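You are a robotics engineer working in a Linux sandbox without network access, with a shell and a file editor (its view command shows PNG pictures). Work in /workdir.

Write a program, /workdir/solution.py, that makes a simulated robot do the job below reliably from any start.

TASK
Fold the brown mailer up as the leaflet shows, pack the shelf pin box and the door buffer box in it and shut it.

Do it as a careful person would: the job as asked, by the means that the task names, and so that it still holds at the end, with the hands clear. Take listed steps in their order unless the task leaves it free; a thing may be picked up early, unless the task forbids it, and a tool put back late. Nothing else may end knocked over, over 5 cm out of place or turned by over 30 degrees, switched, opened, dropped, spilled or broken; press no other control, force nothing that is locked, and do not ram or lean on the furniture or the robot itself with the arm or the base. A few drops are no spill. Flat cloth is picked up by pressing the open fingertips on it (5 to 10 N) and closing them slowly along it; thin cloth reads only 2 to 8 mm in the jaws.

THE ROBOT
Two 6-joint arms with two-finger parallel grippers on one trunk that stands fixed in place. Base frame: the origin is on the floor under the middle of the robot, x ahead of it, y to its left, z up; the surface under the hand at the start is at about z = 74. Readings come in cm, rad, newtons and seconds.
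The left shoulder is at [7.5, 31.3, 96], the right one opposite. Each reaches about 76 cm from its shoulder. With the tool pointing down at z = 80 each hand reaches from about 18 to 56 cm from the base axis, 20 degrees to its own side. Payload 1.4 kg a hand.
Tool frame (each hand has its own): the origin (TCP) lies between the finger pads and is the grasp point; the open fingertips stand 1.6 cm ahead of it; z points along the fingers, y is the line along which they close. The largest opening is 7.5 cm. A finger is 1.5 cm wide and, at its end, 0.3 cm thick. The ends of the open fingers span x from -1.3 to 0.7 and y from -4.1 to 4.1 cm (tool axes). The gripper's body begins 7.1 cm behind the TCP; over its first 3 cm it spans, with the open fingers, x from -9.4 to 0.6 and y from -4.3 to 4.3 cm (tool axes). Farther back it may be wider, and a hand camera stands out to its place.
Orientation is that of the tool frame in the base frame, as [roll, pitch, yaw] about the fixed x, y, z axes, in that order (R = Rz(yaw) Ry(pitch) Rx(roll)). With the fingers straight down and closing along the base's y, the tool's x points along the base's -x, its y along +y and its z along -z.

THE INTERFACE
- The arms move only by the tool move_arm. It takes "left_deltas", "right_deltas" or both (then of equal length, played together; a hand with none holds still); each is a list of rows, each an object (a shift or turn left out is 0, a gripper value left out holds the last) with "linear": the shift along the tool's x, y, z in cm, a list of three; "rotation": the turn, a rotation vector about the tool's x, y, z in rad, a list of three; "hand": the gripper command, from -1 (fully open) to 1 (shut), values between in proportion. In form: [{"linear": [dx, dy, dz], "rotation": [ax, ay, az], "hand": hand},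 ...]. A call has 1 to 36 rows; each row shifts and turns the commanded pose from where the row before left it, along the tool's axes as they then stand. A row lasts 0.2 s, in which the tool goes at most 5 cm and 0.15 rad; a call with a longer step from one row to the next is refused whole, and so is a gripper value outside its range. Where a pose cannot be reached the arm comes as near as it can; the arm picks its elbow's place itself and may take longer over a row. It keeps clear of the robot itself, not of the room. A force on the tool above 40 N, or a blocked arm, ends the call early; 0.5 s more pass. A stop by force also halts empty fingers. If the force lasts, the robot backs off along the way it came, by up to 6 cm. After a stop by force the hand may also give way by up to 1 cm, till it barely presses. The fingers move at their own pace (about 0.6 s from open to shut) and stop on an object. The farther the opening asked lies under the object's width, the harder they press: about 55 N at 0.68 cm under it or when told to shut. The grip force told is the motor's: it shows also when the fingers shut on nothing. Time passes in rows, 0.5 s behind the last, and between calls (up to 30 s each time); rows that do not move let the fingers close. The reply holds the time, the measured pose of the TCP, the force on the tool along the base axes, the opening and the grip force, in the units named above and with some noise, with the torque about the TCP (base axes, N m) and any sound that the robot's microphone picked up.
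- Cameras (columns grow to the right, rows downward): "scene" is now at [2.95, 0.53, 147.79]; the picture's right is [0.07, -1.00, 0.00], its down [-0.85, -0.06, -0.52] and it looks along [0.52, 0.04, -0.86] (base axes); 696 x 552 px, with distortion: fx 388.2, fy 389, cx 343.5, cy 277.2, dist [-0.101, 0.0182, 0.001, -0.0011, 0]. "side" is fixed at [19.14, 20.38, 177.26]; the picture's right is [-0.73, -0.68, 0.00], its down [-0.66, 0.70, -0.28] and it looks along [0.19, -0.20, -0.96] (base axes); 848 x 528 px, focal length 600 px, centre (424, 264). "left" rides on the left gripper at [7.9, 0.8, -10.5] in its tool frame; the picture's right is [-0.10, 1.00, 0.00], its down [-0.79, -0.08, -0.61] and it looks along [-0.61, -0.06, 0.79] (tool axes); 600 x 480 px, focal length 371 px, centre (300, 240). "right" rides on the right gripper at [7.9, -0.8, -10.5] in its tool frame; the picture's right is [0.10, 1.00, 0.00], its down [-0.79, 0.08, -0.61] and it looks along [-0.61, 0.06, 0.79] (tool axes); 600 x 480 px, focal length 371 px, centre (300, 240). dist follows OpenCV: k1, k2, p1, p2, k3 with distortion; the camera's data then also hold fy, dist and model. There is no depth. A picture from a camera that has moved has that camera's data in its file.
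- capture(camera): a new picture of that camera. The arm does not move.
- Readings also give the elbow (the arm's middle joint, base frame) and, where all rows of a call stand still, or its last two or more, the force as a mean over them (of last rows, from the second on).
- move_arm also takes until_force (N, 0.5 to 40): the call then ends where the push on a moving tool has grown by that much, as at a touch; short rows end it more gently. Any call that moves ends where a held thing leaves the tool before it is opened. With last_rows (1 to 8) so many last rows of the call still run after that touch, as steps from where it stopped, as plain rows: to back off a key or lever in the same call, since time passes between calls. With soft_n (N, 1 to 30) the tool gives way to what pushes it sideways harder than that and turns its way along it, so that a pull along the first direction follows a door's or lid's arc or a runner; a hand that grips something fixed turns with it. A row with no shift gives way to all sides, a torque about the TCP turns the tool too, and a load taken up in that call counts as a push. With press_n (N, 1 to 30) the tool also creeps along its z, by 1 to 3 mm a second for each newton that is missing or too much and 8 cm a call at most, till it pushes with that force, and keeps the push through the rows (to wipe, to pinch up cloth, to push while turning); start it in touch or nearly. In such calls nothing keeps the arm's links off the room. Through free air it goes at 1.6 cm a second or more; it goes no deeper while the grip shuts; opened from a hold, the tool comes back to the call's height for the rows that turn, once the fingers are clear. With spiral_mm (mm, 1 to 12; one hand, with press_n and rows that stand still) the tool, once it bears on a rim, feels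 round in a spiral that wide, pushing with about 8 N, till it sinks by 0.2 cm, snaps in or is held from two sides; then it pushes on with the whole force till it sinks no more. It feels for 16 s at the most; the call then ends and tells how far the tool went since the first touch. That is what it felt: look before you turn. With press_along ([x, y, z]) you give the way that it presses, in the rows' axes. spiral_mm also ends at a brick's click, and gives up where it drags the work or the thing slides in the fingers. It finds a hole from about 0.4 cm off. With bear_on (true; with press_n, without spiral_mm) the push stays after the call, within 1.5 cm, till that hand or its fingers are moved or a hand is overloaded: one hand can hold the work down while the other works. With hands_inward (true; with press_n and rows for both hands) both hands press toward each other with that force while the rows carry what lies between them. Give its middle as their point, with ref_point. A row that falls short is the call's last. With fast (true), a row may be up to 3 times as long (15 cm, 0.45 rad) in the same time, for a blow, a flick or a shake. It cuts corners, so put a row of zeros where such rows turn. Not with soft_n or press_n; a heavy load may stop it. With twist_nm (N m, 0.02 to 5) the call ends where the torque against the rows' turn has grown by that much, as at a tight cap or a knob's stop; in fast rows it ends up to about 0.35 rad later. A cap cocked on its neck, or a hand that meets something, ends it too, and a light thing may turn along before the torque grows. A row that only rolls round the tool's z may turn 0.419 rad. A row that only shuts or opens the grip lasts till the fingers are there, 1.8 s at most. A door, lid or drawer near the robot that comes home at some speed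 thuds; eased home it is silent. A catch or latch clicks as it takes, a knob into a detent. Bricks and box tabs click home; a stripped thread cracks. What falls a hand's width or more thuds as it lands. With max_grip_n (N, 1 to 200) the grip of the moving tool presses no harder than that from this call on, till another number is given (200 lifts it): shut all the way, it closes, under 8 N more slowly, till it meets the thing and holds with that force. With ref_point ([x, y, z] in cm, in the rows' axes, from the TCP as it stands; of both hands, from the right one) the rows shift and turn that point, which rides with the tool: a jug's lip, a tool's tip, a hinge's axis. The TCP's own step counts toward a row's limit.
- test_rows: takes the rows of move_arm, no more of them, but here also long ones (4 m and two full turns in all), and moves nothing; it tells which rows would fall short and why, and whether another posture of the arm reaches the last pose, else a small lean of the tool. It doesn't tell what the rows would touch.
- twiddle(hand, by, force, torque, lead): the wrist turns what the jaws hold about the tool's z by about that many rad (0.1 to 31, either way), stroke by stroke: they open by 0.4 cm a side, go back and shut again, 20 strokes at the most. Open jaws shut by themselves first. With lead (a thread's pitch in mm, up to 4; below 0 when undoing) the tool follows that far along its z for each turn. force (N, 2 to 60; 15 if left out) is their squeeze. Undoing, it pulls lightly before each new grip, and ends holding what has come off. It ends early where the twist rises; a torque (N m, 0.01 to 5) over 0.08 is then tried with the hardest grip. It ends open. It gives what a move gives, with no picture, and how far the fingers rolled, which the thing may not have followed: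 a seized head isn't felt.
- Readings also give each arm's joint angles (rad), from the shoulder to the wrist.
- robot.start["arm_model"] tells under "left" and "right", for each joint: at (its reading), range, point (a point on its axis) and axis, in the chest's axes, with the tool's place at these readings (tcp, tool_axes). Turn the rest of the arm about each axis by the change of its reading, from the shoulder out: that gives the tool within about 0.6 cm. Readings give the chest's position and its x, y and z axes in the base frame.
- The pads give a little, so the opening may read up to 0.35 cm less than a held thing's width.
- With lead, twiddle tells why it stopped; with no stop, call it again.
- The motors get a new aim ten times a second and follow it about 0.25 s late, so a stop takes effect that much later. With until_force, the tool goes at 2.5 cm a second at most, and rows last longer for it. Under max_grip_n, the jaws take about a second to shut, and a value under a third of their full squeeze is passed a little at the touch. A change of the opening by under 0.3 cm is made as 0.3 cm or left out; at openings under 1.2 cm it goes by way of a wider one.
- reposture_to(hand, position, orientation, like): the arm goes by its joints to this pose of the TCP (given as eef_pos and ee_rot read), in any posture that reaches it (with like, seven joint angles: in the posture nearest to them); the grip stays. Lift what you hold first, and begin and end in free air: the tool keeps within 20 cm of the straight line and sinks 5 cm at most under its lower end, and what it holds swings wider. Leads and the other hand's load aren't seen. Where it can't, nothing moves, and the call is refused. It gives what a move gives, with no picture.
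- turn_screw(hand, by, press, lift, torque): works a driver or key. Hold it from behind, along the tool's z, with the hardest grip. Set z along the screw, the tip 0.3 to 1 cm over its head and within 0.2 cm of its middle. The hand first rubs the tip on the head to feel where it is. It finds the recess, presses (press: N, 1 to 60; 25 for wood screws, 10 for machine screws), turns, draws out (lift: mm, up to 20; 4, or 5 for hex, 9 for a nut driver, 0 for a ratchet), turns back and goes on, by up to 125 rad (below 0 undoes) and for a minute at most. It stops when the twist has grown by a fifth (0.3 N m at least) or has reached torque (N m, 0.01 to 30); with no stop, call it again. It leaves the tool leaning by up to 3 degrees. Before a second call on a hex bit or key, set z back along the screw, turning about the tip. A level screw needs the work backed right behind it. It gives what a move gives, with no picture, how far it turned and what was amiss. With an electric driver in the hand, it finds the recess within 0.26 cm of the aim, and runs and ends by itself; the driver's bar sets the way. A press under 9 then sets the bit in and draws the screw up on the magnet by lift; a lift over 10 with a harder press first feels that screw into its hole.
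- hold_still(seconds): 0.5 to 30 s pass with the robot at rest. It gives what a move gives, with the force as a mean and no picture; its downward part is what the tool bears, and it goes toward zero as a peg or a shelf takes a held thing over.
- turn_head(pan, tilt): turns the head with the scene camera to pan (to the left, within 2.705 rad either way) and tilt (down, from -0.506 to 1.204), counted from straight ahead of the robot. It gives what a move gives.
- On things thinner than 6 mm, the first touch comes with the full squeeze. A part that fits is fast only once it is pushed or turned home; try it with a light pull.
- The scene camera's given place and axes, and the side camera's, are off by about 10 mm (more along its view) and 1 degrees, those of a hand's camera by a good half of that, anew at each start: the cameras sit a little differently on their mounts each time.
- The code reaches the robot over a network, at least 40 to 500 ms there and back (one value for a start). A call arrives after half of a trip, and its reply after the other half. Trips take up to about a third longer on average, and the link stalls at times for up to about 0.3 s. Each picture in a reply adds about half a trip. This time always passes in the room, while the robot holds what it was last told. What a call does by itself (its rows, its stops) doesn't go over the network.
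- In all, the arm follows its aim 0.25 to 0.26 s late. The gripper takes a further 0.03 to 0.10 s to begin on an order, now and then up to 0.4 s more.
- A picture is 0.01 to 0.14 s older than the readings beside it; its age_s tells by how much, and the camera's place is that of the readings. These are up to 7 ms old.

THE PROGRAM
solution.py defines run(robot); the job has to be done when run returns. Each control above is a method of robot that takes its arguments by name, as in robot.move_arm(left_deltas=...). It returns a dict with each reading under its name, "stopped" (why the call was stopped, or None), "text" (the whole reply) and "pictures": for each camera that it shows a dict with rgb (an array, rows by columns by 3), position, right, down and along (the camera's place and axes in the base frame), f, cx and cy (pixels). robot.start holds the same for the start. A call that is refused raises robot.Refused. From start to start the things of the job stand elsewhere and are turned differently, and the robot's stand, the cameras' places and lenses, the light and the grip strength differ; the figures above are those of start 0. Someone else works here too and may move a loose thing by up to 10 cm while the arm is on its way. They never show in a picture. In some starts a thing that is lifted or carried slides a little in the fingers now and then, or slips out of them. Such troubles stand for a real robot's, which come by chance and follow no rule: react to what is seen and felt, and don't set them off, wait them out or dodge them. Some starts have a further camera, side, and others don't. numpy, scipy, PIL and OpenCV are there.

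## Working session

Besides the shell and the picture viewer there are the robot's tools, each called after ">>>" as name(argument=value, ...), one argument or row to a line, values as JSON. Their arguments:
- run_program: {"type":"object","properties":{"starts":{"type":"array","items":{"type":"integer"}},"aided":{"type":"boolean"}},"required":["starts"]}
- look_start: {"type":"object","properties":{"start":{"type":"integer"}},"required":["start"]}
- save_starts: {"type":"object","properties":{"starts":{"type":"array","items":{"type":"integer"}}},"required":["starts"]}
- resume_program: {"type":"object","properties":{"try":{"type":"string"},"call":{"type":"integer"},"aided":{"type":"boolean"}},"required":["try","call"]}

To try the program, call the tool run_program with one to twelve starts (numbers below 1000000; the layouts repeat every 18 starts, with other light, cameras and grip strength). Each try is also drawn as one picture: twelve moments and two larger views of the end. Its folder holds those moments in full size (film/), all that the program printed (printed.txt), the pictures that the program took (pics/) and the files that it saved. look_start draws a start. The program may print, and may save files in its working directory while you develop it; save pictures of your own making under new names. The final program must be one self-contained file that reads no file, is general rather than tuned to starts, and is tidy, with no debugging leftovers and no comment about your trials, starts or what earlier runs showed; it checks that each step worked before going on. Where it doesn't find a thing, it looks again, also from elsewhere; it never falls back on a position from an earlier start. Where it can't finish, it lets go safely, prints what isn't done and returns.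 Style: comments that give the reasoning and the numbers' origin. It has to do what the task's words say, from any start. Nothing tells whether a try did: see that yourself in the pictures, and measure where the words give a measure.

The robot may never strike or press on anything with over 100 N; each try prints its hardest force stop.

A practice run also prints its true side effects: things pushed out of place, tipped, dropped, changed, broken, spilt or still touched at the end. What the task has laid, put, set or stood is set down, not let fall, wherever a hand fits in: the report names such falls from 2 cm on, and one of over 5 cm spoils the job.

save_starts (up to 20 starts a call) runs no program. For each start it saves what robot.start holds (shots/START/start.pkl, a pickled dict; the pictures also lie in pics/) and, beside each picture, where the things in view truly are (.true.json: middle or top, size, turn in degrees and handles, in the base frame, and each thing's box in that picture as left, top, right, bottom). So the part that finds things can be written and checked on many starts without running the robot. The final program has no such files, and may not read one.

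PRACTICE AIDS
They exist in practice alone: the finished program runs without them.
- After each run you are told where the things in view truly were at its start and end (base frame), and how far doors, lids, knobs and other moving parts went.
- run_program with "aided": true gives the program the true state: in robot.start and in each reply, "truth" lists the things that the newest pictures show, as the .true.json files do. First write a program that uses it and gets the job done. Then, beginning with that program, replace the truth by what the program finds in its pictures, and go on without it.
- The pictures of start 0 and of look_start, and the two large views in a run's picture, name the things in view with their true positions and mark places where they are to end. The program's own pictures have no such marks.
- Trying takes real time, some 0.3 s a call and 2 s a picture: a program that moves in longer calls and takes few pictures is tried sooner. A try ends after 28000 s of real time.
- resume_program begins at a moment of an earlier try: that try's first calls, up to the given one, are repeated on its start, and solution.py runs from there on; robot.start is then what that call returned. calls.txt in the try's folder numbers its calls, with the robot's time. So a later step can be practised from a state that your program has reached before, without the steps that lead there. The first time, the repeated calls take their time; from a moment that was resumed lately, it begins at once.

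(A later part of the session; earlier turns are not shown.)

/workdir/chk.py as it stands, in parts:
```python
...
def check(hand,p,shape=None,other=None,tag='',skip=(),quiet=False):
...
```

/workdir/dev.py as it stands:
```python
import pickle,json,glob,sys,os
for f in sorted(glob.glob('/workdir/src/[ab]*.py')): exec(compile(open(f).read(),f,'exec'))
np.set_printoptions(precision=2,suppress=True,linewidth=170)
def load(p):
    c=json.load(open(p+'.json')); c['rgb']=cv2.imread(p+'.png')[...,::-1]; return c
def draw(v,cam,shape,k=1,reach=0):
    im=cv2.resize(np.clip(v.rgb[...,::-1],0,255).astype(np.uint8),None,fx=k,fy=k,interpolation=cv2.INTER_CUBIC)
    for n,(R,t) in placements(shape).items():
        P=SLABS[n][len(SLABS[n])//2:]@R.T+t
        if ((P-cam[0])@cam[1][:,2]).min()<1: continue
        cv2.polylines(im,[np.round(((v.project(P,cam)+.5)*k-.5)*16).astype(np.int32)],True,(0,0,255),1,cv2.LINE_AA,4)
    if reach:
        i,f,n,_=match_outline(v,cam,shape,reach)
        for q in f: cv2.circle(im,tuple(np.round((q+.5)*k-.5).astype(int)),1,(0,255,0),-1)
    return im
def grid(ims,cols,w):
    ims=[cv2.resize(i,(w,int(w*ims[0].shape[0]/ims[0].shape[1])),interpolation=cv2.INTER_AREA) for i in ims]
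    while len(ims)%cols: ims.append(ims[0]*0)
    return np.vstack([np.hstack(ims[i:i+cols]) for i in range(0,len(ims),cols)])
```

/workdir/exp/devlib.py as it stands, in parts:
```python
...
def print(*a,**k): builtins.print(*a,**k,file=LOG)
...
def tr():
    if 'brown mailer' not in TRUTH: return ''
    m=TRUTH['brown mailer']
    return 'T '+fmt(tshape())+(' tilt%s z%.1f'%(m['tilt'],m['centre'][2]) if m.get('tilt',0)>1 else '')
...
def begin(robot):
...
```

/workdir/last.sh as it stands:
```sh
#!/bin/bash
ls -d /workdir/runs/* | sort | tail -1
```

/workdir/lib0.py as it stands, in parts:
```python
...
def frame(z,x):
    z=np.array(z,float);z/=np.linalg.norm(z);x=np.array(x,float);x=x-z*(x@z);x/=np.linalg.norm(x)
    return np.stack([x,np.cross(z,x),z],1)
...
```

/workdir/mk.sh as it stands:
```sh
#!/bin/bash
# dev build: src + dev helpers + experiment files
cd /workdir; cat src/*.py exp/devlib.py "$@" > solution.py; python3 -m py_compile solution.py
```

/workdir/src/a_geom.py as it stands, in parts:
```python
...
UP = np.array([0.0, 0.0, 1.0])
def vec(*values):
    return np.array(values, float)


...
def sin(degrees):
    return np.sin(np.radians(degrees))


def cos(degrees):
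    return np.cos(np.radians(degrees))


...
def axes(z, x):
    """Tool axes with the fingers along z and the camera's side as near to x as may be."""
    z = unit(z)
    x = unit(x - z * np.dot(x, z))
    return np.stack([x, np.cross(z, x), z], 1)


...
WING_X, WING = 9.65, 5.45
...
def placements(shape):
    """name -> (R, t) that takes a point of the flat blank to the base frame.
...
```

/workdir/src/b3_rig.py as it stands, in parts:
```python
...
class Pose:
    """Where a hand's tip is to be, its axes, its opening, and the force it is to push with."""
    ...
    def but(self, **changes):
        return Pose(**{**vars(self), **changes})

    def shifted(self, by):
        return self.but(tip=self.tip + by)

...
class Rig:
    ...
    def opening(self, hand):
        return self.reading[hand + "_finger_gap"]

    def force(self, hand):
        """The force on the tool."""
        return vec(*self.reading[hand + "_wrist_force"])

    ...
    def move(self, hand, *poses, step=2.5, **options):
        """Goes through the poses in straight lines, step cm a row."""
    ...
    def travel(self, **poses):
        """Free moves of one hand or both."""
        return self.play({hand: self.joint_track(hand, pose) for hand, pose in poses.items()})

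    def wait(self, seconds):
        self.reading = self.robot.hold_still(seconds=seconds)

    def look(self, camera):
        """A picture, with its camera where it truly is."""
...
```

View /workdir/start0/pics/000_scene.png

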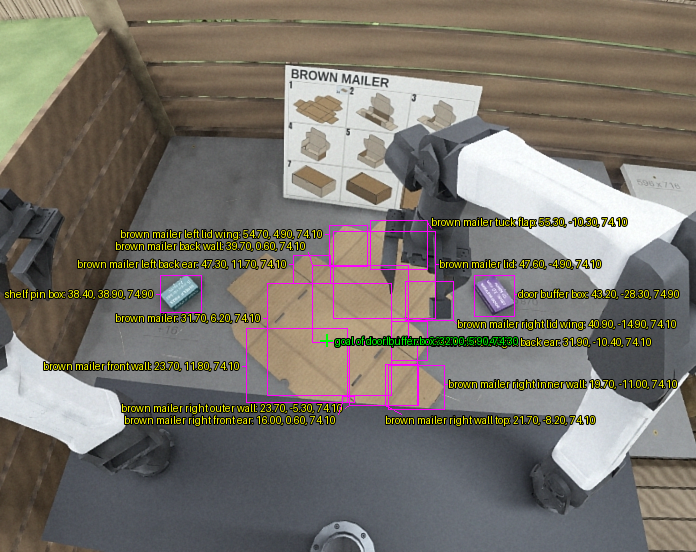

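```bash
cd /workdir && cat exp/f1.py exp/f2.py; ls v | head -80; cat runs/017_start13/printed.txt | head -80; cat runs/016_start11/printed.txt | head -80; ls runs/016_start11; cat runs/016_start11/calls.txt | cut -c1-200 | head -50
```

```text
def parked(hand): return Pose((22,-46*SIGN[hand],100),DOWN,OPEN)
def run(robot):
    rig=Rig(Spy(robot))
    rig.travel(**{h:parked(h) for h in HANDS})
    rig.robot.turn_head(pan=0,tilt=1.0)
    scene=rig.look('scene'); t=time.process_time()
    shape=search_mailer(scene,dict(x=42,y=0,yaw=0),np.arange(-180,180,5),45); print(fmt(shape),time.process_time()-t)
    shape,q=refine_mailer([scene],shape); print(fmt(shape),q,tr())
    R,c=placements(shape)['base']; views={}
    for h in HANDS:
        views[h]=[]
        for p in viewing_poses(rig,h,c+R@vec(0,4,0)):
            rig.travel(**{h:p}); views[h].append(rig.look(h))
        rig.travel(**{h:parked(h)})
    t=time.process_time(); shape,q=calibrate(rig,scene,views,shape); print(fmt(shape),np.array(q),time.process_time()-t)
    for h in HANDS: print(h,np.degrees(rig.arms[h].zero),rig.mounts[h][:3],finger_ends(views[h]) is not None)
    keep(rig)
    rec=[]
    for h in HANDS:
      for xy,z,xd in (((36,-8),(0,0,-1),(-1,0,0)),((44,-4),(.3,.3,-1),(0,-1,0))):
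        s=vec(1,SIGN[h],1); p=Pose(vec(*xy,74.3)*s,axes(vec(*z)*s,vec(*xd)*s))
        rig.travel(**{h:p.shifted(UP*8)}); rig.move(h,p.shifted(UP*1.5)); rig.move(h,p.shifted(UP*.6),step=.4)
        o='%s free err %s | '%(h,rig.pose(h).tip-rig.goal[h].tip)
        for dz in (.4,.2,0,-.2):
            rig.move(h,p.shifted(UP*dz)); o+='%.2f:%.0f '%(rig.pose(h).tip[2]-74.3,rig.force(h)[2])
        print(o)
        for F in ((0,0,-10),(0,0,-20),(5,0,-20),(-5,0,-20),(0,5,-20),(0,-5,-20),(0,0,-25),(0,0,-12)):
            rig.move(h,p.but(push=vec(*F)),step=.4)
            a=rig.arms[h]; qc,_=a.inverse(rig.aim[h][0]+rig.aim[h][1]@TIP,rig.aim[h][1],rig.angles(h))
            rec.append((h,qc,rig.angles(h),rig.force(h),vec(*rig.reading[h+'_wrist_torque']),a.forward(rig.angles(h)),a.forward(rig.angles(h)+a.error(rig.angles(h)))[0]-p.tip,F))
        rig.move(h,p,p.shifted(UP*8),step=1)
      rig.travel(**{h:parked(h)})
    pickle.dump(rec,open('press.pkl','wb')); print(tr())
def run(robot):
    rig,shape=begin(robot); h='right'
    p=Pose(vec(40,-32,74.),axes(-UP,vec(-1,0,0)))
    rig.travel(**{h:p.shifted(UP*8)}); rig.move(h,p.shifted(UP*1.5)); rig.move(h,p.shifted(UP*.6),step=.4); print(jt(rig,h))
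    for d in (.3,0,-.3,-.8,-1.6,-.8,-.3,0,.3):
        rig.move(h,p.shifted(UP*d)); print(d,jt(rig,h))
        if d in(-.3,0): rig.wait(3); print('  3s',jt(rig,h))
    rig.move(h,p.shifted(-UP*1.2),step=.4)
    for d in ((1.5,0),(3,0),(0,0),(-2,0),(0,0),(0,1),(0,2),(0,0),(0,-2),(0,0)):
        rig.move(h,p.shifted(vec(*d,-1.2)),step=.5); print(d,jt(rig,h))
    rig.move(h,p.shifted(UP*3),step=.5); print('up',jt(rig,h))
a.png
b.png
c.png
c11.png
c34.png
c5.png
fits.pkl
m.png
calls.txt
film
film.png
log.txt
pics
press.pkl
printed.txt
solution.py
state.pkl
1 3.4 s move_arm
2 4.6 s turn_head
3 4.7 s capture
4 8.2 s move_arm
5 8.2 s capture
6 11.9 s move_arm
7 12.0 s capture
8 17.5 s move_arm
9 17.6 s capture
10 21.4 s move_arm
11 21.5 s capture
12 25.2 s move_arm
13 28.4 s move_arm
14 28.5 s capture
15 32.2 s move_arm
16 32.2 s capture
17 37.7 s move_arm
18 37.8 s capture
19 41.7 s move_arm
20 41.7 s capture
21 45.4 s move_arm
22 50.1 s move_arm
23 51.3 s move_arm
24 52.5 s move_arm
25 53.3 s move_arm
26 54.1 s move_arm
27 54.9 s move_arm
28 55.7 s move_arm
29 56.9 s move_arm
30 58.0 s move_arm
31 59.0 s move_arm
32 60.6 s move_arm
33 62.4 s move_arm
34 64.5 s move_arm
35 66.2 s move_arm
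36 67.5 s move_arm
37 70.2 s move_arm
38 73.5 s move_arm
39 74.7 s move_arm
40 75.9 s move_arm
41 76.7 s move_arm
42 77.4 s move_arm
43 78.2 s move_arm
44 79.0 s move_arm
45 80.2 s move_arm
46 81.2 s move_arm
47 82.8 s move_arm
48 84.3 s move_arm
49 85.9 s move_arm
50 87.7 s move_arm
```

```bash
cd /workdir && ls shots pics | head -60; ls runs/016_start11/pics; python3 - <<'E'
import cv2,glob
im=cv2.imread('runs/016_start11/pics/'+sorted(x.split('/')[-1] for x in glob.glob('runs/016_start11/pics/*scene.png'))[-1])
print(im.shape)
cv2.imwrite('v/a.png',cv2.resize(im[40:260,220:500],None,fx=4,fy=4,interpolation=cv2.INTER_CUBIC))
E
cat shots/0/pics/000_scene.true.json | python3 -c "
import json,sys
for t in json.load(sys.stdin): print(t)" | cut -c1-420
```

```text
pics:

shots:
0
1
10
11
12
13
14
15
16
17
2
3
4
5
6
7
8
9
000_left.json
000_left.png
000_right.json
000_right.png
000_scene.json
000_scene.png
000_side.json
000_side.png
003_scene.json
003_scene.png
005_left.json
005_left.png
008_left.json
008_left.png
011_left.json
011_left.png
013_left.json
013_left.png
017_right.json
017_right.png
020_right.json
020_right.png
023_right.json
023_right.png
025_right.json
025_right.png
(552, 696, 3)
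time_s
things
```

View /workdir/v/a.png

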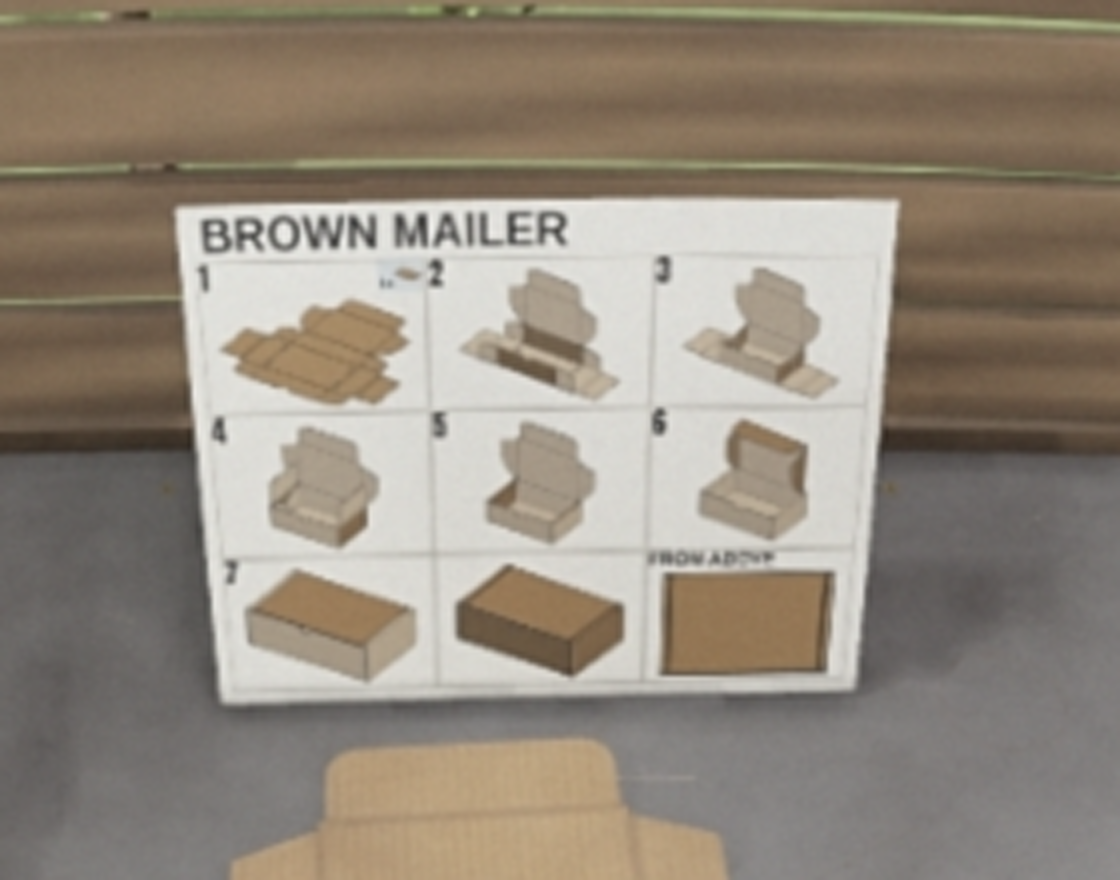

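```bash
cd /workdir && cat shots/0/pics/000_scene.true.json | python3 -c "
import json,sys
for t in json.load(sys.stdin)['things']: print(t)" | cut -c1-520; cat exp/e12.py exp/e11.py; cat exp/common.py | sed -n 1,97p
```

```text
{'name': 'brown mailer', 'centre': [31.7, 6.2, 74.1], 'size': [21.6, 13.3, 0.3], 'yaw': -125.0, 'tilt': 0, 'foot_top_z': [74.0, 74.3], 'box': [267, 283, 391, 395]}
{'name': 'shelf pin box', 'centre': [38.4, 38.9, 74.9], 'size': [7.0, 4.5, 1.9], 'yaw': 140.0, 'tilt': 0, 'foot_top_z': [74.0, 75.9], 'box': [160, 275, 201, 312]}
{'name': 'brown mailer inside', 'top': [32.0, 5.9, 74.3], 'size': [17.2, 10.6], 'yaw': -125.0}
{'name': 'door buffer box', 'centre': [43.2, -28.3, 74.9], 'size': [7.5, 5.0, 1.8], 'yaw': 30.0, 'tilt': 0, 'foot_top_z': [74.0, 75.8], 'box': [474, 275, 514, 316]}
{'name': 'brown mailer right back ear', 'centre': [31.9, -10.4, 74.1], 'handles': [[30.2, -12.2, 74.1]], 'moves': 'turns', 'axis': [-0.82, 0.57, 0.0], 'pivot': [33.8, -8.1, 74.1], 'now': 0.0, 'shut_open': [90.0, 0.0], 'box': [391, 321, 427, 360]}
{'name': 'brown mailer right outer wall', 'centre': [23.7, -5.3, 74.1], 'moves': 'turns', 'axis': [-0.82, 0.57, 0.0], 'pivot': [25.5, -2.7, 74.1], 'now': 0.0, 'shut_open': [90.0, 0.0], 'box': [349, 344, 417, 405]}
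{'name': 'brown mailer right wall top', 'centre': [21.7, -8.2, 74.1], 'moves': 'turns', 'axis': [-0.82, 0.57, 0.0], 'pivot': [21.9, -7.9, 74.1], 'now': 0.0, 'shut_open': [90.0, 0.0], 'box': [385, 364, 418, 405]}
{'name': 'brown mailer right lid wing', 'centre': [40.9, -14.9, 74.1], 'handles': [[40.8, -17.6, 74.1]], 'moves': 'turns', 'axis': [-0.82, 0.57, 0.0], 'pivot': [42.0, -12.8, 74.1], 'now': 0.0, 'shut_open': [90.0, 0.0], 'box': [405, 281, 453, 320]}
{'name': 'brown mailer back wall', 'centre': [39.7, 0.6, 74.1], 'moves': 'turns', 'axis': [-0.57, -0.82, 0.0], 'pivot': [37.1, 2.4, 74.1], 'now': -0.0, 'shut_open': [90.0, 0.0], 'box': [312, 265, 408, 342]}
{'name': 'brown mailer right inner wall', 'centre': [19.7, -11.0, 74.1], 'handles': [[18.4, -12.9, 74.1]], 'moves': 'turns', 'axis': [-0.82, 0.57, 0.0], 'pivot': [21.5, -8.4, 74.1], 'now': 0.0, 'shut_open': [90.0, 0.0], 'box': [388, 365, 444, 409]}
{'name': 'brown mailer lid', 'centre': [47.6, -4.9, 74.1], 'moves': 'turns', 'axis': [-0.57, -0.82, 0.0], 'pivot': [42.3, -1.2, 74.1], 'now': -0.0, 'shut_open': [90.0, 0.0], 'box': [333, 231, 435, 318]}
{'name': 'brown mailer right front ear', 'centre': [16.0, 0.6, 74.1], 'handles': [[15.0, -1.6, 74.1]], 'moves': 'turns', 'axis': [-0.82, 0.57, 0.0], 'pivot': [17.6, 3.2, 74.1], 'now': -0.0, 'shut_open': [90.0, 0.0], 'box': [342, 396, 354, 402]}
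{'name': 'brown mailer front wall', 'centre': [23.7, 11.8, 74.1], 'moves': 'turns', 'axis': [0.57, 0.82, 0.0], 'pivot': [26.2, 10.0, 74.1], 'now': 0.0, 'shut_open': [90.0, 0.0], 'box': [246, 328, 347, 402]}
{'name': 'brown mailer tuck flap', 'centre': [55.3, -10.3, 74.1], 'handles': [[56.9, -11.4, 74.1]], 'moves': 'turns', 'axis': [-0.57, -0.82, 0.0], 'pivot': [53.0, -8.6, 74.1], 'now': -0.0, 'shut_open': [90.0, 0.0], 'box': [370, 220, 427, 269]}
{'name': 'brown mailer left back ear', 'centre': [47.3, 11.7, 74.1], 'handles': [[48.4, 13.9, 74.1]], 'moves': 'turns', 'axis': [0.82, -0.57, 0.0], 'pivot': [45.8, 9.1, 74.1], 'now': 0.0, 'shut_open': [90.0, 0.0], 'box': [293, 255, 330, 283]}
{'name': 'brown mailer left lid wing', 'centre': [54.7, 4.9, 74.1], 'handles': [[57.1, 5.9, 74.1]], 'moves': 'turns', 'axis': [0.82, -0.57, 0.0], 'pivot': [53.1, 3.1, 74.1], 'now': 0.0, 'shut_open': [90.0, 0.0], 'box': [329, 225, 367, 266]}
def run(robot):
    x=X(robot); b=x.b; rec=[]
    park={'right':(25,-42,100),'left':(25,42,100)}
    for h in park: b.go(h,park[h],DOWN)
    sc=b.snap('scene')
    for h,sg in (('right',-1),('left',1)):
        # tip position (base frame), tool z, tool x
        for p,z,xd in [((36,8*sg,90),(0,0,-1),(-1,0,0)),((36,8*sg,80),(0,0,-1),(-1,0,0)),((46,14*sg,80),(.2,0,-1),(-1,0,0)),((46,14*sg,80),(.2,-.6*sg,-1),(-1,0,0)),
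                       ((36,16*sg,80),(0,-.7*sg,-1),(-1,0,0)),((36,16*sg,80),(0,.5*sg,-1),(-1,0,0)),((36,12*sg,80),(0,0,-1),(0,sg,0)),((30,4*sg,80),(.15,0,-1),(0,sg,0)),
                       ((40,4*sg,80),(.6,-.2*sg,-1),(-1,sg,0)),((36,14*sg,80),(-.3,0,-1),(1,sg*1.5,0)),((36,8*sg,90),(0,0,-1),(-1,0,0)),((36,8*sg,80),(0,0,-1),(-1,0,0))]:
            R=frame(z,xd); b.go(h,A(*p)-R@TIP,R,grip=1 if len(rec)%2 else -1)
            b.note(robot.hold_still(seconds=.5))
            rec.append((h,{k:v for k,v in b.last.items() if k not in('pictures','truth','text')},b.cmd[h],b.snap(h)))
        b.go(h,park[h],DOWN)
    pickle.dump(dict(rec=rec,scene=sc,m=b.truth['brown mailer'],model=robot.start['arm_model']),open('cal.pkl','wb'))
def run(robot):
    x=X(robot); b=x.b
    b.go('right',(30,-35,100)); b.go('left',(30,35,100)); b.snap('scene');b.snap('side')
    RL=frame([.6,.3,-1],[-1,0,0]); h='right'
    x.mv('left',[(-3,6,12)],RL,1); z=x.touch('left',-3,6); x.bear('left',25); x.sh('left','hold')
    R=frame((-sind(25),.2,-cosd(25)),(0,-1,0))
    for k in range(2):
        z,e=lift(x,h,(10.5,9.6,0),(1,0,0),6.0,(0,-1,0),tag='ear',end=50)
        if b.truth['right back ear']['now']>8: break
    else: return
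    E=lambda: b.truth['right back ear']['now']
    r=4.8
    def arc(a0,a1,n=14,r=r): x.mv(h,[(10.5+e+r*cosd(a),9.6,z+.2+r*sind(a)) for a in np.linspace(a0,a1,n)])
    x.mv(h,[(17.5,9.6,z+.5)],R)
    x.mv(h,[(10.5+e+r,9.6,z+.5)],step=.4)
    s='F:';a0=5
    for a in (15,30,60,90):
        arc(a0,a,6);a0=a;F=x.F(h);s+=' %.0f(%.0f,%.0f)'%(E(),F[0],F[2])
    arc(90,20); s+=' rest %.0f | '%E();a0=20
    for a in (60,90,120,150,170,178):
        arc(a0,a,6);a0=a;F=x.F(h);s+=' %.0f(%.0f,%.0f)'%(E(),F[0],F[2])
    arc(178,60); s+=' rest %.0f'%E(); print(s)
    x.mv(h,[(13,9.6,9),(8,9.6,9),(8,9.6,z+4.6)],frame((0,.2,-1),(0,-1,0)))
    s='back:'
    for a in (60,30,5):
        arc(115,a); s+=' %.0f'%E(); arc(a,115); s+='->%.0f'%E()
    print(s,x.ang())
class X:
    def __init__(s,robot):
        s.b=Bot(robot); s.m=M(s.b); s.tip={'left':TIP,'right':TIP}; s.r=robot
    def mv(s,h,pts,R=None,g=None,step=3,**kw):
        b,m=s.b,s.m
        if R is None: R=m.R.T@b.cmd[h][1]
        return b.play({h:path(b,h,[m.pose(p,R,s.tip[h]) for p in pts],step)},None if g is None else {h:g},**kw)
    def mvp(s,h,poses,g=None,step=3,**kw):
        b,m=s.b,s.m
        return b.play({h:path(b,h,[m.pose(p,R,s.tip[h]) for p,R in poses],step)},None if g is None else {h:g},**kw)
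    def at(s,h): return s.m.loc(s.b,h,s.tip[h])
    def aim(s,h):
        c,C=s.b.cmd[h]; return s.m.R.T@(c+C@s.tip[h]-s.m.c)
    def F(s,h): return s.m.R.T@A(*s.b.last[h+'_wrist_force'])
    def ang(s):
        m=s.b.truth['brown mailer']
        o=s.m.R.T@(A(*m['centre'])-s.m.c)
        return 'M %.1f %.1f %.1f y%.0f t%s '%(*o,m['yaw'],m['tilt'])+' '.join('%s=%.0f'%(short(k),v['now']) for k,v in sorted(s.b.truth.items()) if 'now' in v and abs(v['now'])>.7)
    def sh(s,h,tag):
        print(tag,h[0],np.round(s.at(h),1),'e',np.round(s.at(h)-s.aim(h),1),'F',np.round(s.F(h)).astype(int),s.ang())
    def touch(s,h,x,y,R=None,z0=1.3,g=None,force=5):
        s.mv(h,[(x,y,z0+.5),(x,y,z0)],R,g)
        f0=min(s.F(h)[2],3); z=z0
        while z>-2.5:
            z-=.22; s.mv(h,[(x,y,z)])
            if s.F(h)[2]-f0>force and s.at(h)[2]-z>.1: break
        return s.at(h)[2]
    def bear(s,h,f):
        for k in range(8):
            d=f-s.F(h)[2]
            if abs(d)<3: break
            s.mv(h,[s.aim(h)-A(0,0,np.clip(d/45,-.4,.3))])
def short(k):
    return {'lid':'lid','tuck flap':'tuck'}.get(k,''.join(w[0] for w in k.split()))
def gap(g): return 1-2*g/7.5
def sind(a): return np.sin(np.radians(a))
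def cosd(a): return np.cos(np.radians(a))
Z=A(0,0,1)

def swing(x,h,H,n,L,end,xdir,lean=8,pre=2.2,r1=None,verbose=True,g=0):
    H=A(*H);n=A(*n)
    R=frame(-n*sind(lean)-Z*cosd(lean),xdir)
    x.tip[h]=TIP+(A(0,.3,0) if g==0 else A(0,-g/2,0))*np.sign(-(R[:,1]@n))
    p=H+n*(L+1.0)
    x.mv(h,[(p[0],p[1],max(x.aim(h)[2],9)),],R,gap(g))
    z=x.touch(h,p[0],p[1])
    x.mv(h,[H+n*(L+1-(1+pre)*k/6)+Z*(z+.02*k) for k in range(1,7)]+[H+n*(L-pre)+Z*(z+.1*k) for k in range(2,7)])
    if verbose: x.sh(h,'pushed')
    r1=r1 or L-1.5
    prev=5
    for a in [15,35,60]+[end]:
        pts=[]
        for t in np.linspace(prev,a,8)[1:]:
            r=np.interp(t,[15,60],[L-pre,r1]); pts.append(H+n*r*cosd(t)+Z*(z+r*sind(t)))
        x.mv(h,pts); prev=a
        if verbose or a==end: x.sh(h,'a%d'%a)
    return z,r1

def prelift(x,h,H,n,L,xdir,lean=8,pre=2.6,top=2.0,g=0,tag=''):
    H=A(*H);n=A(*n)
    R=frame(-n*sind(lean)-Z*cosd(lean),xdir)
    x.tip[h]=TIP+(A(0,.3,0) if g==0 else A(0,-g/2,0))*np.sign(-(R[:,1]@n))
    p=H+n*(L+.8)
    x.mv(h,[(p[0],p[1],max(x.aim(h)[2],5)),],R,gap(g))
    z=x.touch(h,p[0],p[1]); f=x.F(h)[2]
    x.mv(h,[H+n*(L+.8-(.8+pre)*k/8)+Z*(z-.1) for k in range(1,9)]+[H+n*(L-pre)+Z*(z+k) for k in np.arange(-.1,.5,.03)])
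    r=lambda: (x.at(h)-H)@n
    s='%s z%.2f f%.0f | edge %.1f h%.2f F%.0f,%.0f'%(tag,z,f,r()-L,x.at(h)[2]-z,x.F(h)@n,x.F(h)[2])
    x.mv(h,[H+n*(L-pre)+Z*(z+k) for k in np.arange(.6,top+.31,.15)])
    s+=' | up %.1f h%.2f %s'%(r()-L,x.at(h)[2]-z,x.ang()[22:])
    zz=x.at(h)[2]; r0=r()
    x.mv(h,[H+n*(L-pre+(r0+1-L+pre)*k/12)+Z*(z+top+.3-.5*k/12) for k in range(1,13)])
    print(s,'| free',x.ang()[22:])
    return z

def lift(x,h,H,n,L,xdir,lean=10,pre=2.6,end=45,g=0,tag='',let=True):
    H=A(*H);n=A(*n)
    R=frame(-n*sind(lean)-Z*cosd(lean),xdir)
    x.tip[h]=TIP+(A(0,.3,0) if g==0 else A(0,-g/2,0))*np.sign(-(R[:,1]@n))
    p=H+n*(L+.8)
    x.mv(h,[(p[0],p[1],max(x.aim(h)[2],5)),],R,gap(g))
    z=x.touch(h,p[0],p[1]); f=x.F(h)[2]
    x.mv(h,[H+n*(L+.8-(.8+pre)*k/8)+Z*(z-.1) for k in range(1,9)]+[H+n*(L-pre)+Z*(z+k) for k in np.arange(-.1,.3,.03)])
    for k in range(6):
        if x.F(h)[2]<0 or x.at(h)[2]>z+.4: break
        x.mv(h,[x.aim(h)+Z*.025*j for j in range(1,7)])
    e=(x.at(h)-H)@n-L; H=H+n*e+Z*(z+.1); pre+=e
    s='%s z%.2f f%.0f | edge %.1f F%.0f,%.0f'%(tag,z,f,e,x.F(h)@n,x.F(h)[2])
    arc=lambda a: H+n*L*cosd(a)+Z*L*sind(a)
    a0=np.degrees((x.aim(h)[2]-H[2]-.1)/L)
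    x.mv(h,[arc(a)-n*pre*np.interp(a,[15,50],[1,.4])+Z*.15 for a in np.linspace(a0,end,22)])
    s+=' | up %s %s'%(np.round(x.at(h)-arc(end),1),x.ang()[22:])
    if let:
        p=x.aim(h); q=arc(end)+n*2.5-Z*1.0
        x.mv(h,[q],step=.3)
    print(s,'| free',x.ang()[22:])
    return z,e
```

```bash
cd /workdir && cat > src/c1_moves.py <<'E'


# ---------------------------------------------------------------- handling card

ALONG_X, ALONG_Y = vec(1, 0, 0), vec(0, 1, 0)
OTHER = {"left": "right", "right": "left"}


class Job:
    """The robot and the mailer as last seen. Points and directions are in the mailer frame."""

    def __init__(self, rig, shape):
        self.rig, self.shape = rig, shape

    def pose(self, tip, z, x, gap=0.0, push=(0, 0, 0), panel="base", **creases):
        """A hand's pose, given on a panel; creases are angles that differ from those seen."""
        rot, shift = placements({**self.shape, **creases})[panel]
        return Pose(rot @ tip + shift, rot @ axes(vec(*z), vec(*x)), gap, rot @ push)

    def tip(self, hand):
        rot, shift = placements(self.shape)["base"]
        return rot.T @ (self.rig.pose(hand).tip - shift)

    def press(self, hand, pose, force):
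        """Sets the fingertips down from above. Returns how much higher than pose they met something."""
        self.rig.move(hand, pose.shifted(1.2 * UP))
        self.rig.move(hand, pose, pose.but(push=-force * UP), step=0.4)
        return self.rig.pose(hand).tip[2] - pose.tip[2]
E
cat > t11.py <<'E'
from chk import *
exec(open('src/c1_moves.py').read())
def wingpose(shape,beta,pt=(12.9,20.5),gap=0):
    R,t=placements(shape)['right wing']
    return Pose(R@vec(*pt,.15)+t,R@axes(vec(-cos(beta),sin(beta),0),vec(0,-1,0)),gap)
for cx,cy in ((28.5,0),(32,0)):
    base=dict(x=cx,y=cy,yaw=-90); J=Job(None,base)
    hold=J.pose(vec(-5,-3,.3),(.2,0,-1),(-1,0,0))
    check('left',hold,base,tag='hold')
    for tb,tl,w,be in ((0,0,45,0),(15,3,45,-5),(35,0,42,-15),(55,-10,35,-25),(75,-25,20,-30),(100,-45,10,-30),(135,-75,5,-30),(172,-105,0,-30)):
        s={**base,'back':tb,'lid':tl,'right wing':w}
        check('right',wingpose(s,be),s,hold,tag=f'{cx} {tb}',skip=('right wing',))
    check('left',hold,s,tag='hold')
E
python3 t11.py
```

```text
hold miss0.0 q[ 53  28 124  19  83 -37] marg j3:51 tab 3.1 plat 4.2 | base/finger 2.8, front/finger 4.0
28.5 0 miss0.0 q[ 6 60 73 41 45  9] marg j5:43 tab 4.0 plat 23.1 | lid/finger 6.1, tuck/finger 6.4 | hands 18.3
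28.5 15 miss0.0 q[ 7 44 92 26 47  5] marg j5:45 tab 7.7 plat 19.9 | lid/finger 5.8, tuck/finger 6.1 | hands 17.6
28.5 35 miss0.0 q[  8  33 101  24  46  -5] marg j5:44 tab 11.2 plat 17.5 | lid/finger 5.2, tuck/finger 5.5 | hands 17.1
28.5 55 miss0.0 q[  8  30 101  35  44 -19] marg j5:42 tab 13.2 plat 16.8 | lid/finger 4.5, tuck/finger 4.8 | hands 15.4
28.5 75 miss0.0 q[  7  35  94  51  35 -43] marg j5:33 tab 12.6 plat 17.5 | lid/finger 4.1, tuck/finger 4.5 | hands 14.4
28.5 100 miss0.0 q[  6  33  98  57  30 -59] marg j5:28 tab 11.0 plat 16.4 | lid/finger 4.1, tuck/finger 4.5 | hands 12.8
28.5 135 miss0.0 q[  6  29 110  52  29 -68] marg j5:27 tab 8.6 plat 13.7 | lid/finger 4.1, tuck/finger 4.5 | hands 10.8
28.5 172 miss0.0 q[  7  29 120  43  28 -77] marg j5:26 tab 4.8 plat 12.5 | lid/finger 4.2, tuck/finger 4.5 | hands 10.3
hold miss0.0 q[ 53  28 124  19  83 -37] marg j3:51 tab 3.1 plat 4.2 | lid/body 1.6, base/finger 2.8
hold miss0.0 q[ 48  32 118  22  83 -41] marg j3:57 tab 3.1 plat 7.7 | base/finger 2.8, front/finger 4.0
32 0 miss0.0 q[ 6 70 54 51 45  8] marg j4:37 tab 4.0 plat 26.6 | lid/finger 6.1, tuck/finger 6.4 | hands 18.3
32 15 miss0.0 q[ 7 51 79 33 47  4] marg j5:45 tab 7.7 plat 23.4 | lid/finger 5.8, tuck/finger 6.1 | hands 17.6
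32 35 miss0.0 q[ 7 40 90 30 46 -6] marg j5:44 tab 11.2 plat 21.0 | lid/finger 5.2, tuck/finger 5.5 | hands 17.1
32 55 miss0.0 q[  8  37  89  40  43 -20] marg j5:41 tab 13.2 plat 20.3 | lid/finger 4.5, tuck/finger 4.8 | hands 15.4
32 75 miss0.0 q[  6  42  81  57  35 -43] marg j4:31 tab 12.6 plat 21.0 | lid/finger 4.1, tuck/finger 4.5 | hands 14.4
32 100 miss0.0 q[  5  41  86  63  30 -60] marg j4:25 tab 11.0 plat 19.9 | lid/finger 4.1, tuck/finger 4.5 | hands 12.8
32 135 miss0.0 q[  6  36  99  57  29 -69] marg j5:27 tab 8.6 plat 17.2 | lid/finger 4.1, tuck/finger 4.5 | hands 10.8
32 172 miss0.0 q[  6  35 109  48  28 -78] marg j5:26 tab 4.8 plat 16.0 | lid/finger 4.2, tuck/finger 4.5 | hands 10.3
hold miss0.0 q[ 48  32 118  22  83 -41] marg j3:57 tab 3.1 plat 7.7 | lid/body 1.6, base/finger 2.8
```

```bash
cd /workdir && cat >> src/c1_moves.py <<'E'

    def edge_pose(self, crease, out, x, gap, radius, angle, lean, inward=0.0, upward=0.0):
        """The outer finger's end at a point that swings about a crease; out leads from the crease to the edge."""
        across = UP * sin(lean) - out * cos(lean)
        along = out * cos(angle) + UP * sin(angle)
        return self.pose(crease + along * radius + across * gap / 2, -out * sin(lean) - UP * cos(lean), x, gap,
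                         -along * inward + (UP * cos(angle) - out * sin(angle)) * upward)
E
cat > exp/g1.py <<'E'
def st(job,h,tag):
    rig=job.rig; R,c=placements(job.shape)['base']
    print(tag,h[0],np.round(job.tip(h),1),'e',np.round(R.T@(rig.pose(h).tip-rig.goal[h].tip),1),'F',np.round(R.T@rig.force(h)).astype(int),'g%.2f'%rig.opening(h),tr())
def run(robot):
    rig,shape=begin(robot); job=Job(rig,shape)
    hold=job.pose(vec(-5,-3,.3),(.2,0,-1),(-1,0,0))
    rig.travel(left=hold.shifted(UP*10))
    print(job.press('left',hold,20)); st(job,'left','hold')
    h='right'; crease=vec(WING_X,20.5,.08); L=WING; gap=3
    ep=lambda *a,**k: job.edge_pose(crease,ALONG_X,(0,-1,0),gap,*a,**k)
    p=ep(L+.8,0,15)
    rig.travel(right=p.shifted(UP*8))
    dz=job.press(h,p,7); st(job,h,'touch %.2f'%dz); crease[2]+=dz
    rig.move(h,ep(L,0,15,7,-4),step=.3); st(job,h,'in')
    for u in (-2,0,2):
        rig.move(h,*[ep(L,0,15,7,u-2+.25*k) for k in range(1,9)]); st(job,h,'u%d'%u)
    for a,lean,r,f in ((10,18,L,7),(20,25,L,6),(32,38,L-1,3),(45,50,L-2.3,0)):
        rig.move(h,ep(r,a,lean,f,2),step=.5); st(job,h,'a%d'%a)
    def wp(tb,tl,w,be,gap=0):
        return job.pose(vec(12.9,20.5,.15),(-cos(be),sin(be),0),(0,-1,0),gap,panel='right wing',back=tb,lid=tl,**{'right wing':w})
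    rig.move(h,wp(8,5,40,0,gap),step=.8); st(job,h,'pre')
    rig.move(h,wp(8,5,40,0),max_grip_n=30); rig.wait(1); st(job,h,'pinch')
    for k in ((15,3,45,-5),(35,0,42,-15),(55,-10,35,-25),(75,-25,20,-30),(100,-45,10,-30),(135,-75,5,-30),(155,-90,0,-30),(170,-103,0,-30)):
        rig.move(h,wp(*k),step=1); st(job,h,str(k))
    for k in ((135,-80,0,-30),(100,-55,0,-30)):
        rig.move(h,wp(*k),step=1); st(job,h,str(k))
    p=wp(*k,gap=4); rig.move(h,p); rig.move(h,p.shifted(-p.rot[:,2]*7)); st(job,h,'free')
    rig.look('scene')
E
./mk.sh exp/g1.py
```

```text
(no output)
```

>>> run_program(
  starts=[4],
  aided=true,
)

```text
start 4: the program crashed; ended at 109 s after 47 calls; force stops 0; side effects: spares is still touched; picture: runs/018_start4/film.png
truly, at the start (base frame, cm): brown mailer middle [30.3, -1.3, 74.1], turned -91.0 degrees; shelf pin box middle [39.8, 30.0, 74.9], turned -76.0 degrees; brown mailer inside top [30.7, -1.3, 74.3], turned -91.0 degrees; door buffer box middle [21.1, -36.4, 74.9], turned 23.0 degrees; brown mailer left outer wall middle [30.6, 12.7, 74.1], turned to 0.0 degrees (shut 90.0, open 0.0); brown mailer right outer wall middle [29.9, -15.3, 74.1], turned to 0.0 degrees (shut 90.0, open 0.0); brown mailer left wall top middle [30.7, 16.2, 74.1], turned to 0.0 degrees (shut 90.0, open 0.0); brown mailer right wall top middle [29.8, -18.8, 74.1], turned to 0.0 degrees (shut 90.0, open 0.0); brown mailer left inner wall middle [30.8, 19.6, 74.1], turned to 0.0 degrees (shut 90.0, open 0.0); brown mailer right back ear middle [39.6, -15.0, 74.1], turned to 0.0 degrees (shut 90.0, open 0.0); brown mailer left back ear middle [40.3, 12.0, 74.1], turned to 0.0 degrees (shut 90.0, open 0.0); brown mailer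 right inner wall middle [29.7, -22.2, 74.1], turned to 0.0 degrees (shut 90.0, open 0.0); brown mailer left front ear middle [20.9, 12.4, 74.1], turned to -0.0 degrees (shut 90.0, open 0.0); brown mailer right front ear middle [20.3, -14.5, 74.1], turned to -0.0 degrees (shut 90.0, open 0.0); brown mailer back wall middle [40.1, -1.5, 74.1], turned to -0.0 degrees (shut 90.0, open 0.0); brown mailer front wall middle [20.5, -1.0, 74.1], turned to 0.0 degrees (shut 90.0, open 0.0)
truly, at the end (base frame, cm): brown mailer middle [30.5, -1.1, 74.1], turned -90.0 degrees; shelf pin box middle [39.8, 30.0, 74.9], turned -76.0 degrees; brown mailer inside top [30.9, -1.1, 74.3], turned -90.0 degrees; door buffer box middle [21.1, -36.4, 74.9], turned 23.0 degrees; brown mailer front wall middle [20.7, -1.1, 74.2], turned to 0.0 degrees (shut 90.0, open 0.0); brown mailer left outer wall middle [30.5, 12.9, 74.2], turned to 0.0 degrees (shut 90.0, open 0.0); brown mailer left front ear middle [20.8, 12.4, 74.2], turned to 0.0 degrees (shut 90.0, open 0.0); brown mailer right back ear middle [40.1, -14.6, 74.2], turned to 0.0 degrees (shut 90.0, open 0.0); brown mailer left wall top middle [30.5, 16.4, 74.2], turned to -0.0 degrees (shut 90.0, open 0.0); brown mailer right outer wall middle [30.5, -15.1, 74.2], turned to 0.0 degrees (shut 90.0, open 0.0); brown mailer right wall top middle [30.5, -18.6, 74.2], turned to -0.0 degrees (shut 90.0, open 0.0); brown mailer back wall middle [40.3, -1.1, 74.1], turned to -0.0 degrees (shut 90.0, open 0.0); brown mailer right inner wall middle [30.5, -22.0, 74.2], turned to -0.0 degrees (shut 90.0, open 0.0); brown mailer left back ear middle [40.2, 12.4, 74.2], turned to 0.0 degrees (shut 90.0, open 0.0); brown mailer left inner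 wall middle [30.5, 19.8, 74.2], turned to -0.0 degrees (shut 90.0, open 0.0); brown mailer right lid wing middle [50.1, -13.2, 74.2], turned to 1.2 degrees (shut 90.0, open 0.0)
truly, parts that move: brown mailer left outer wall turns from 90 (shut) to 0 (open) degrees: 0 at the start, 0 to 0 on the way, 0 at the end; brown mailer right outer wall turns from 90 (shut) to 0 (open) degrees: 0 at the start, 0 to 0 on the way, 0 at the end; brown mailer left wall top turns from 90 (shut) to 0 (open) degrees: 0 at the start, 0 to 0 on the way, -0 at the end; brown mailer right wall top turns from 90 (shut) to 0 (open) degrees: 0 at the start, 0 to 0 on the way, -0 at the end; brown mailer left inner wall turns from 90 (shut) to 0 (open) degrees: 0 at the start, 0 to 0 on the way, -0 at the end; brown mailer right back ear turns from 90 (shut) to 0 (open) degrees: 0 at the start, 0 to 0 on the way, 0 at the end; brown mailer left back ear turns from 90 (shut) to 0 (open) degrees: 0 at the start, 0 to 0 on the way, 0 at the end; brown mailer right inner wall turns from 90 (shut) to 0 (open) degrees: 0 at the start, 0 to 0 on the way, -0 at the end
Traceback (most recent call last):
  File "solution.py", line 725, in run
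    rig.move(h,wp(*k),step=1); st(job,h,str(k))
    ~~~~~~~~^^^^^^^^^^^^^^^^^
  File "solution.py", line 433, in move
    return self.play({hand: track}, **options)
           ~~~~~~~~~^^^^^^^^^^^^^^^^^^^^^^^^^^
  File "solution.py", line 408, in play
    rows = {hand: self.rows(hand, poses) for hand, poses in tracks.items()}
                  ~~~~~~~~~^^^^^^^^^^^^^
  File "solution.py", line 392, in rows
    raise Trouble(f"the {hand} hand can't reach {np.round(pose.tip, 1)}")
<run_path>.Trouble: the right hand can't reach [ 39.8 -14.2  85.7]
```

```bash
cd /workdir && d=$(./last.sh); echo $d; cat $d/log.txt | cut -c1-260
```

```text
/workdir/runs/018_start4
29.2 -1.1 -91.3  [0.9  0.68 0.88 0.89 0.88 0.8  0.8  0.91 0.88] T 30.3 -1.3 -91.0 
0.07281544780438765
hold l [-4.8 -3.   0.4] e [0.2 0.  0.1] F [ 0  0 22] g0.00 T 30.3 -1.3 -91.0 
touch -0.18 r [14.5 20.3  0.3] e [-0.  -0.2 -0.2] F [ 1 -5  6] g2.95 T 30.3 -1.3 -91.0 
in r [13.2 20.8  0.4] e [-0.4  0.3  0.1] F [6 4 5] g3.01 T 30.3 -1.2 -91.0 
u-2 r [13.1 20.4  0.3] e [-0.5 -0.1  0. ] F [ 6 -4  3] g3.00 T 30.4 -1.2 -91.0 
u0 r [13.  21.   0.4] e [-0.7  0.5  0.1] F [3 6 0] g3.00 T 30.4 -1.2 -91.0 
u2 r [12.9 20.7  0.4] e [-0.7  0.2  0.1] F [ 6  0 -2] g3.00 T 30.4 -1.2 -90.0 
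a10 r [11.3 20.8  2. ] e [-2.3  0.3  0.6] F [-1  8 -2] g2.97 T 30.5 -1.1 -90.0 
a20 r [11.6 20.3  2.8] e [-1.8 -0.2  0.4] F [-1  1 -1] g2.97 T 30.5 -1.1 -90.0 
a32 r [11.2 20.3  3.7] e [-1.  -0.2  0.5] F [-1 -6  1] g2.97 T 30.5 -1.1 -90.0 
a45 r [10.4 20.4  3.8] e [-0.5 -0.1  0.6] F [0 0 1] g2.97 T 30.5 -1.1 -90.0 
pre r [12.1 19.8  4.6] e [-0.1 -0.  -0.2] F [ 0  5 -2] g2.97 T 30.5 -1.1 -90.0 
pinch r [12.  19.6  4.6] e [-0.1 -0.2 -0.2] F [ 0 -1 -1] g0.00 T 30.5 -1.1 -90.0 
(15, 3, 45, -5) r [11.9 19.1  6.1] e [-0.1 -0.1 -0.2] F [ 0  0 -1] g0.00 T 30.5 -1.1 -90.0 
(35, 0, 42, -15) r [12.  17.   9.7] e [-0.   0.3 -0.2] F [0 5 0] g0.00 T 30.5 -1.1 -90.0 
(55, -10, 35, -25) r [12.4 14.4 11.6] e [ 0.1  0.2 -0.3] F [ 1  4 -2] g0.00 T 30.5 -1.1 -90.0 
(75, -25, 20, -30) r [12.6 12.2 12.7] e [-0.1 -0.1 -0.1] F [-1 -5  0] g0.00 T 30.5 -1.1 -90.0 
(100, -45, 10, -30) r [12.7  9.6 12.8] e [-0.2  0.1 -0.1] F [-1  2  0] g0.00 T 30.5 -1.1 -90.0 
(135, -75, 5, -30) r [12.9  5.8 11. ] e [-0.   0.1 -0.3] F [ 2  4 -1] g0.00 T 30.5 -1.1 -90.0 
(155, -90, 0, -30) r [12.9  4.1  9.7] e [ 0.  -0.1  0. ] F [1 0 2] g0.00 T 30.5 -1.1 -90.0 
(170, -103, 0, -30) r [13.   3.4  7.9] e [ 0.1 -0.  -0.3] F [ 2  3 -2] g0.00 T 30.5 -1.1 -90.0 
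(135, -80, 0, -30) r [12.9  6.3 10.7] e [-0.  -0.2 -0. ] F [-2 -5  1] g0.00 T 30.5 -1.1 -90.0 
```

View /workdir/runs/018_start4/film.png

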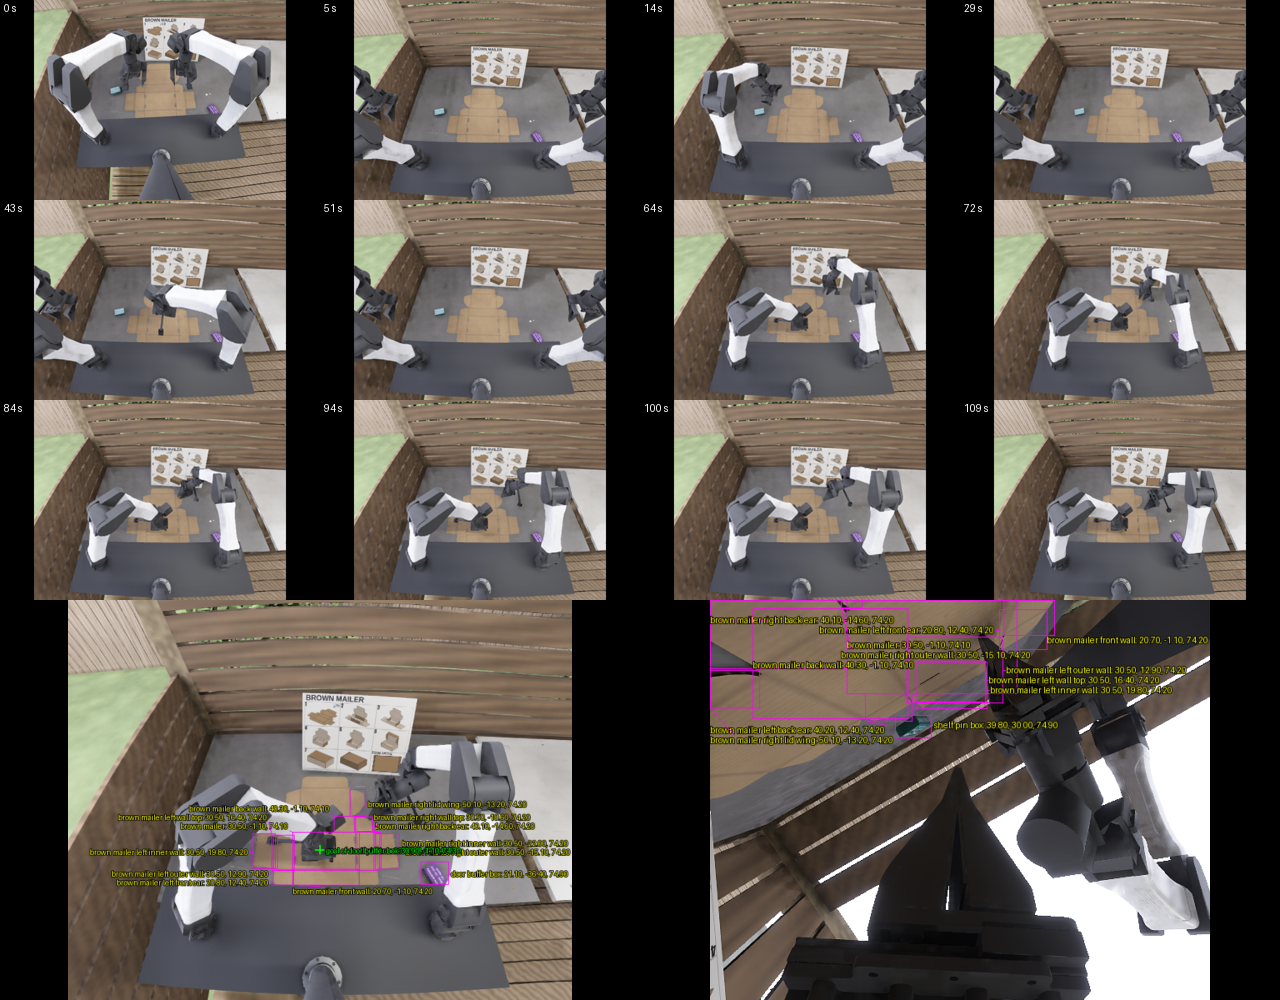

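```bash
cd /workdir && cat runs/018_start4/calls.txt | tail -28 | tr '\n' ';'; for d in runs/015* runs/016* runs/017*; do echo $d; head -4 $d/log.txt | cut -c1-200; done; cat runs/018_start4/printed.txt | tail -20 | cut -c1-300
```

```text
20 47.7 s capture;21 51.5 s move_arm;22 56.3 s move_arm;23 57.9 s move_arm;24 60.6 s move_arm;25 64.3 s move_arm;26 65.7 s move_arm;27 67.7 s move_arm;28 69.2 s move_arm;29 71.7 s move_arm;30 74.2 s move_arm;31 76.6 s move_arm;32 78.1 s move_arm;33 80.4 s move_arm;34 83.6 s move_arm;35 86.7 s move_arm;36 89.2 s move_arm;37 91.0 s move_arm;38 92.8 s hold_still;39 94.3 s move_arm;40 96.3 s move_arm;41 98.1 s move_arm;42 100.4 s move_arm;43 102.3 s move_arm;44 104.2 s move_arm;45 105.8 s move_arm;46 107.0 s move_arm;47 109.2 s move_arm;runs/015_start11
runs/015_start34
runs/015_start5
runs/016_start11
35.0 -0.5 -85.0  0.12324856400000006
34.7 -0.5 -86.1  0.9208494208494209 T 33.2 -1.3 -87.0 
32.5 -1.6 -87.4  [0.92 0.77 0.82 0.92 0.91 0.82 0.76 0.8  0.74] 0.9970127840000003
left [ 1.49 -0.8   0.28 -0.65  0.66 -1.35] [-0.24 -0.03 -0.53] True
runs/016_start5
37.0 5.5 -90.0  0.125840497
36.7 5.7 -89.7  0.6144578313253012 T 35.8 5.3 -87.0 
36.6 4.8 -88.1  [0.91 0.65 0.77 0.77 0.82 0.85 0.66 0.84 0.84] 1.0127190590000001
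left [ 0.8  -0.79 -0.31 -3.07 -0.59 -2.49] [-0.37  0.12  0.19] True
runs/017_start13
25.1 1.3 -78.4  [0.93 0.82 0.8  0.97 0.9  0.65 0.82 0.95 0.9 ] 
F[-2 -1  1] dq[-0.   0.  -0.4  0.5 -0.1 -0.4] tau[-0.2  0.   0.5  0.4  0.1 -0.1] raw[ 40.08 -32.01   0.72]
0.3 F[-1  0  2] dq[-0.1 -0.1 -0.2  0.3 -0.1 -0.4] tau[-0.  -0.4  0.2  0.5  0.  -0. ] raw[ 40.05 -32.08   0.43]
0 F[ 0 -1  2] dq[-0.1 -0.1 -0.2  0.3 -0.1 -0.4] tau[-0.2 -0.5 -0.1  0.2  0.1 -0.1] raw[ 40.07 -32.08   0.13]
Traceback (most recent call last):
  File "solution.py", line 725, in run
    rig.move(h,wp(*k),step=1); st(job,h,str(k))
    ~~~~~~~~^^^^^^^^^^^^^^^^^
  File "solution.py", line 433, in move
    return self.play({hand: track}, **options)
           ~~~~~~~~~^^^^^^^^^^^^^^^^^^^^^^^^^^
  File "solution.py", line 408, in play
    rows = {hand: self.rows(hand, poses) for hand, poses in tracks.items()}
                  ~~~~~~~~~^^^^^^^^^^^^^
  File "solution.py", line 392, in rows
    raise Trouble(f"the {hand} hand can't reach {np.round(pose.tip, 1)}")
<run_path>.Trouble: the right hand can't reach [ 39.8 -14.2  85.7]
```

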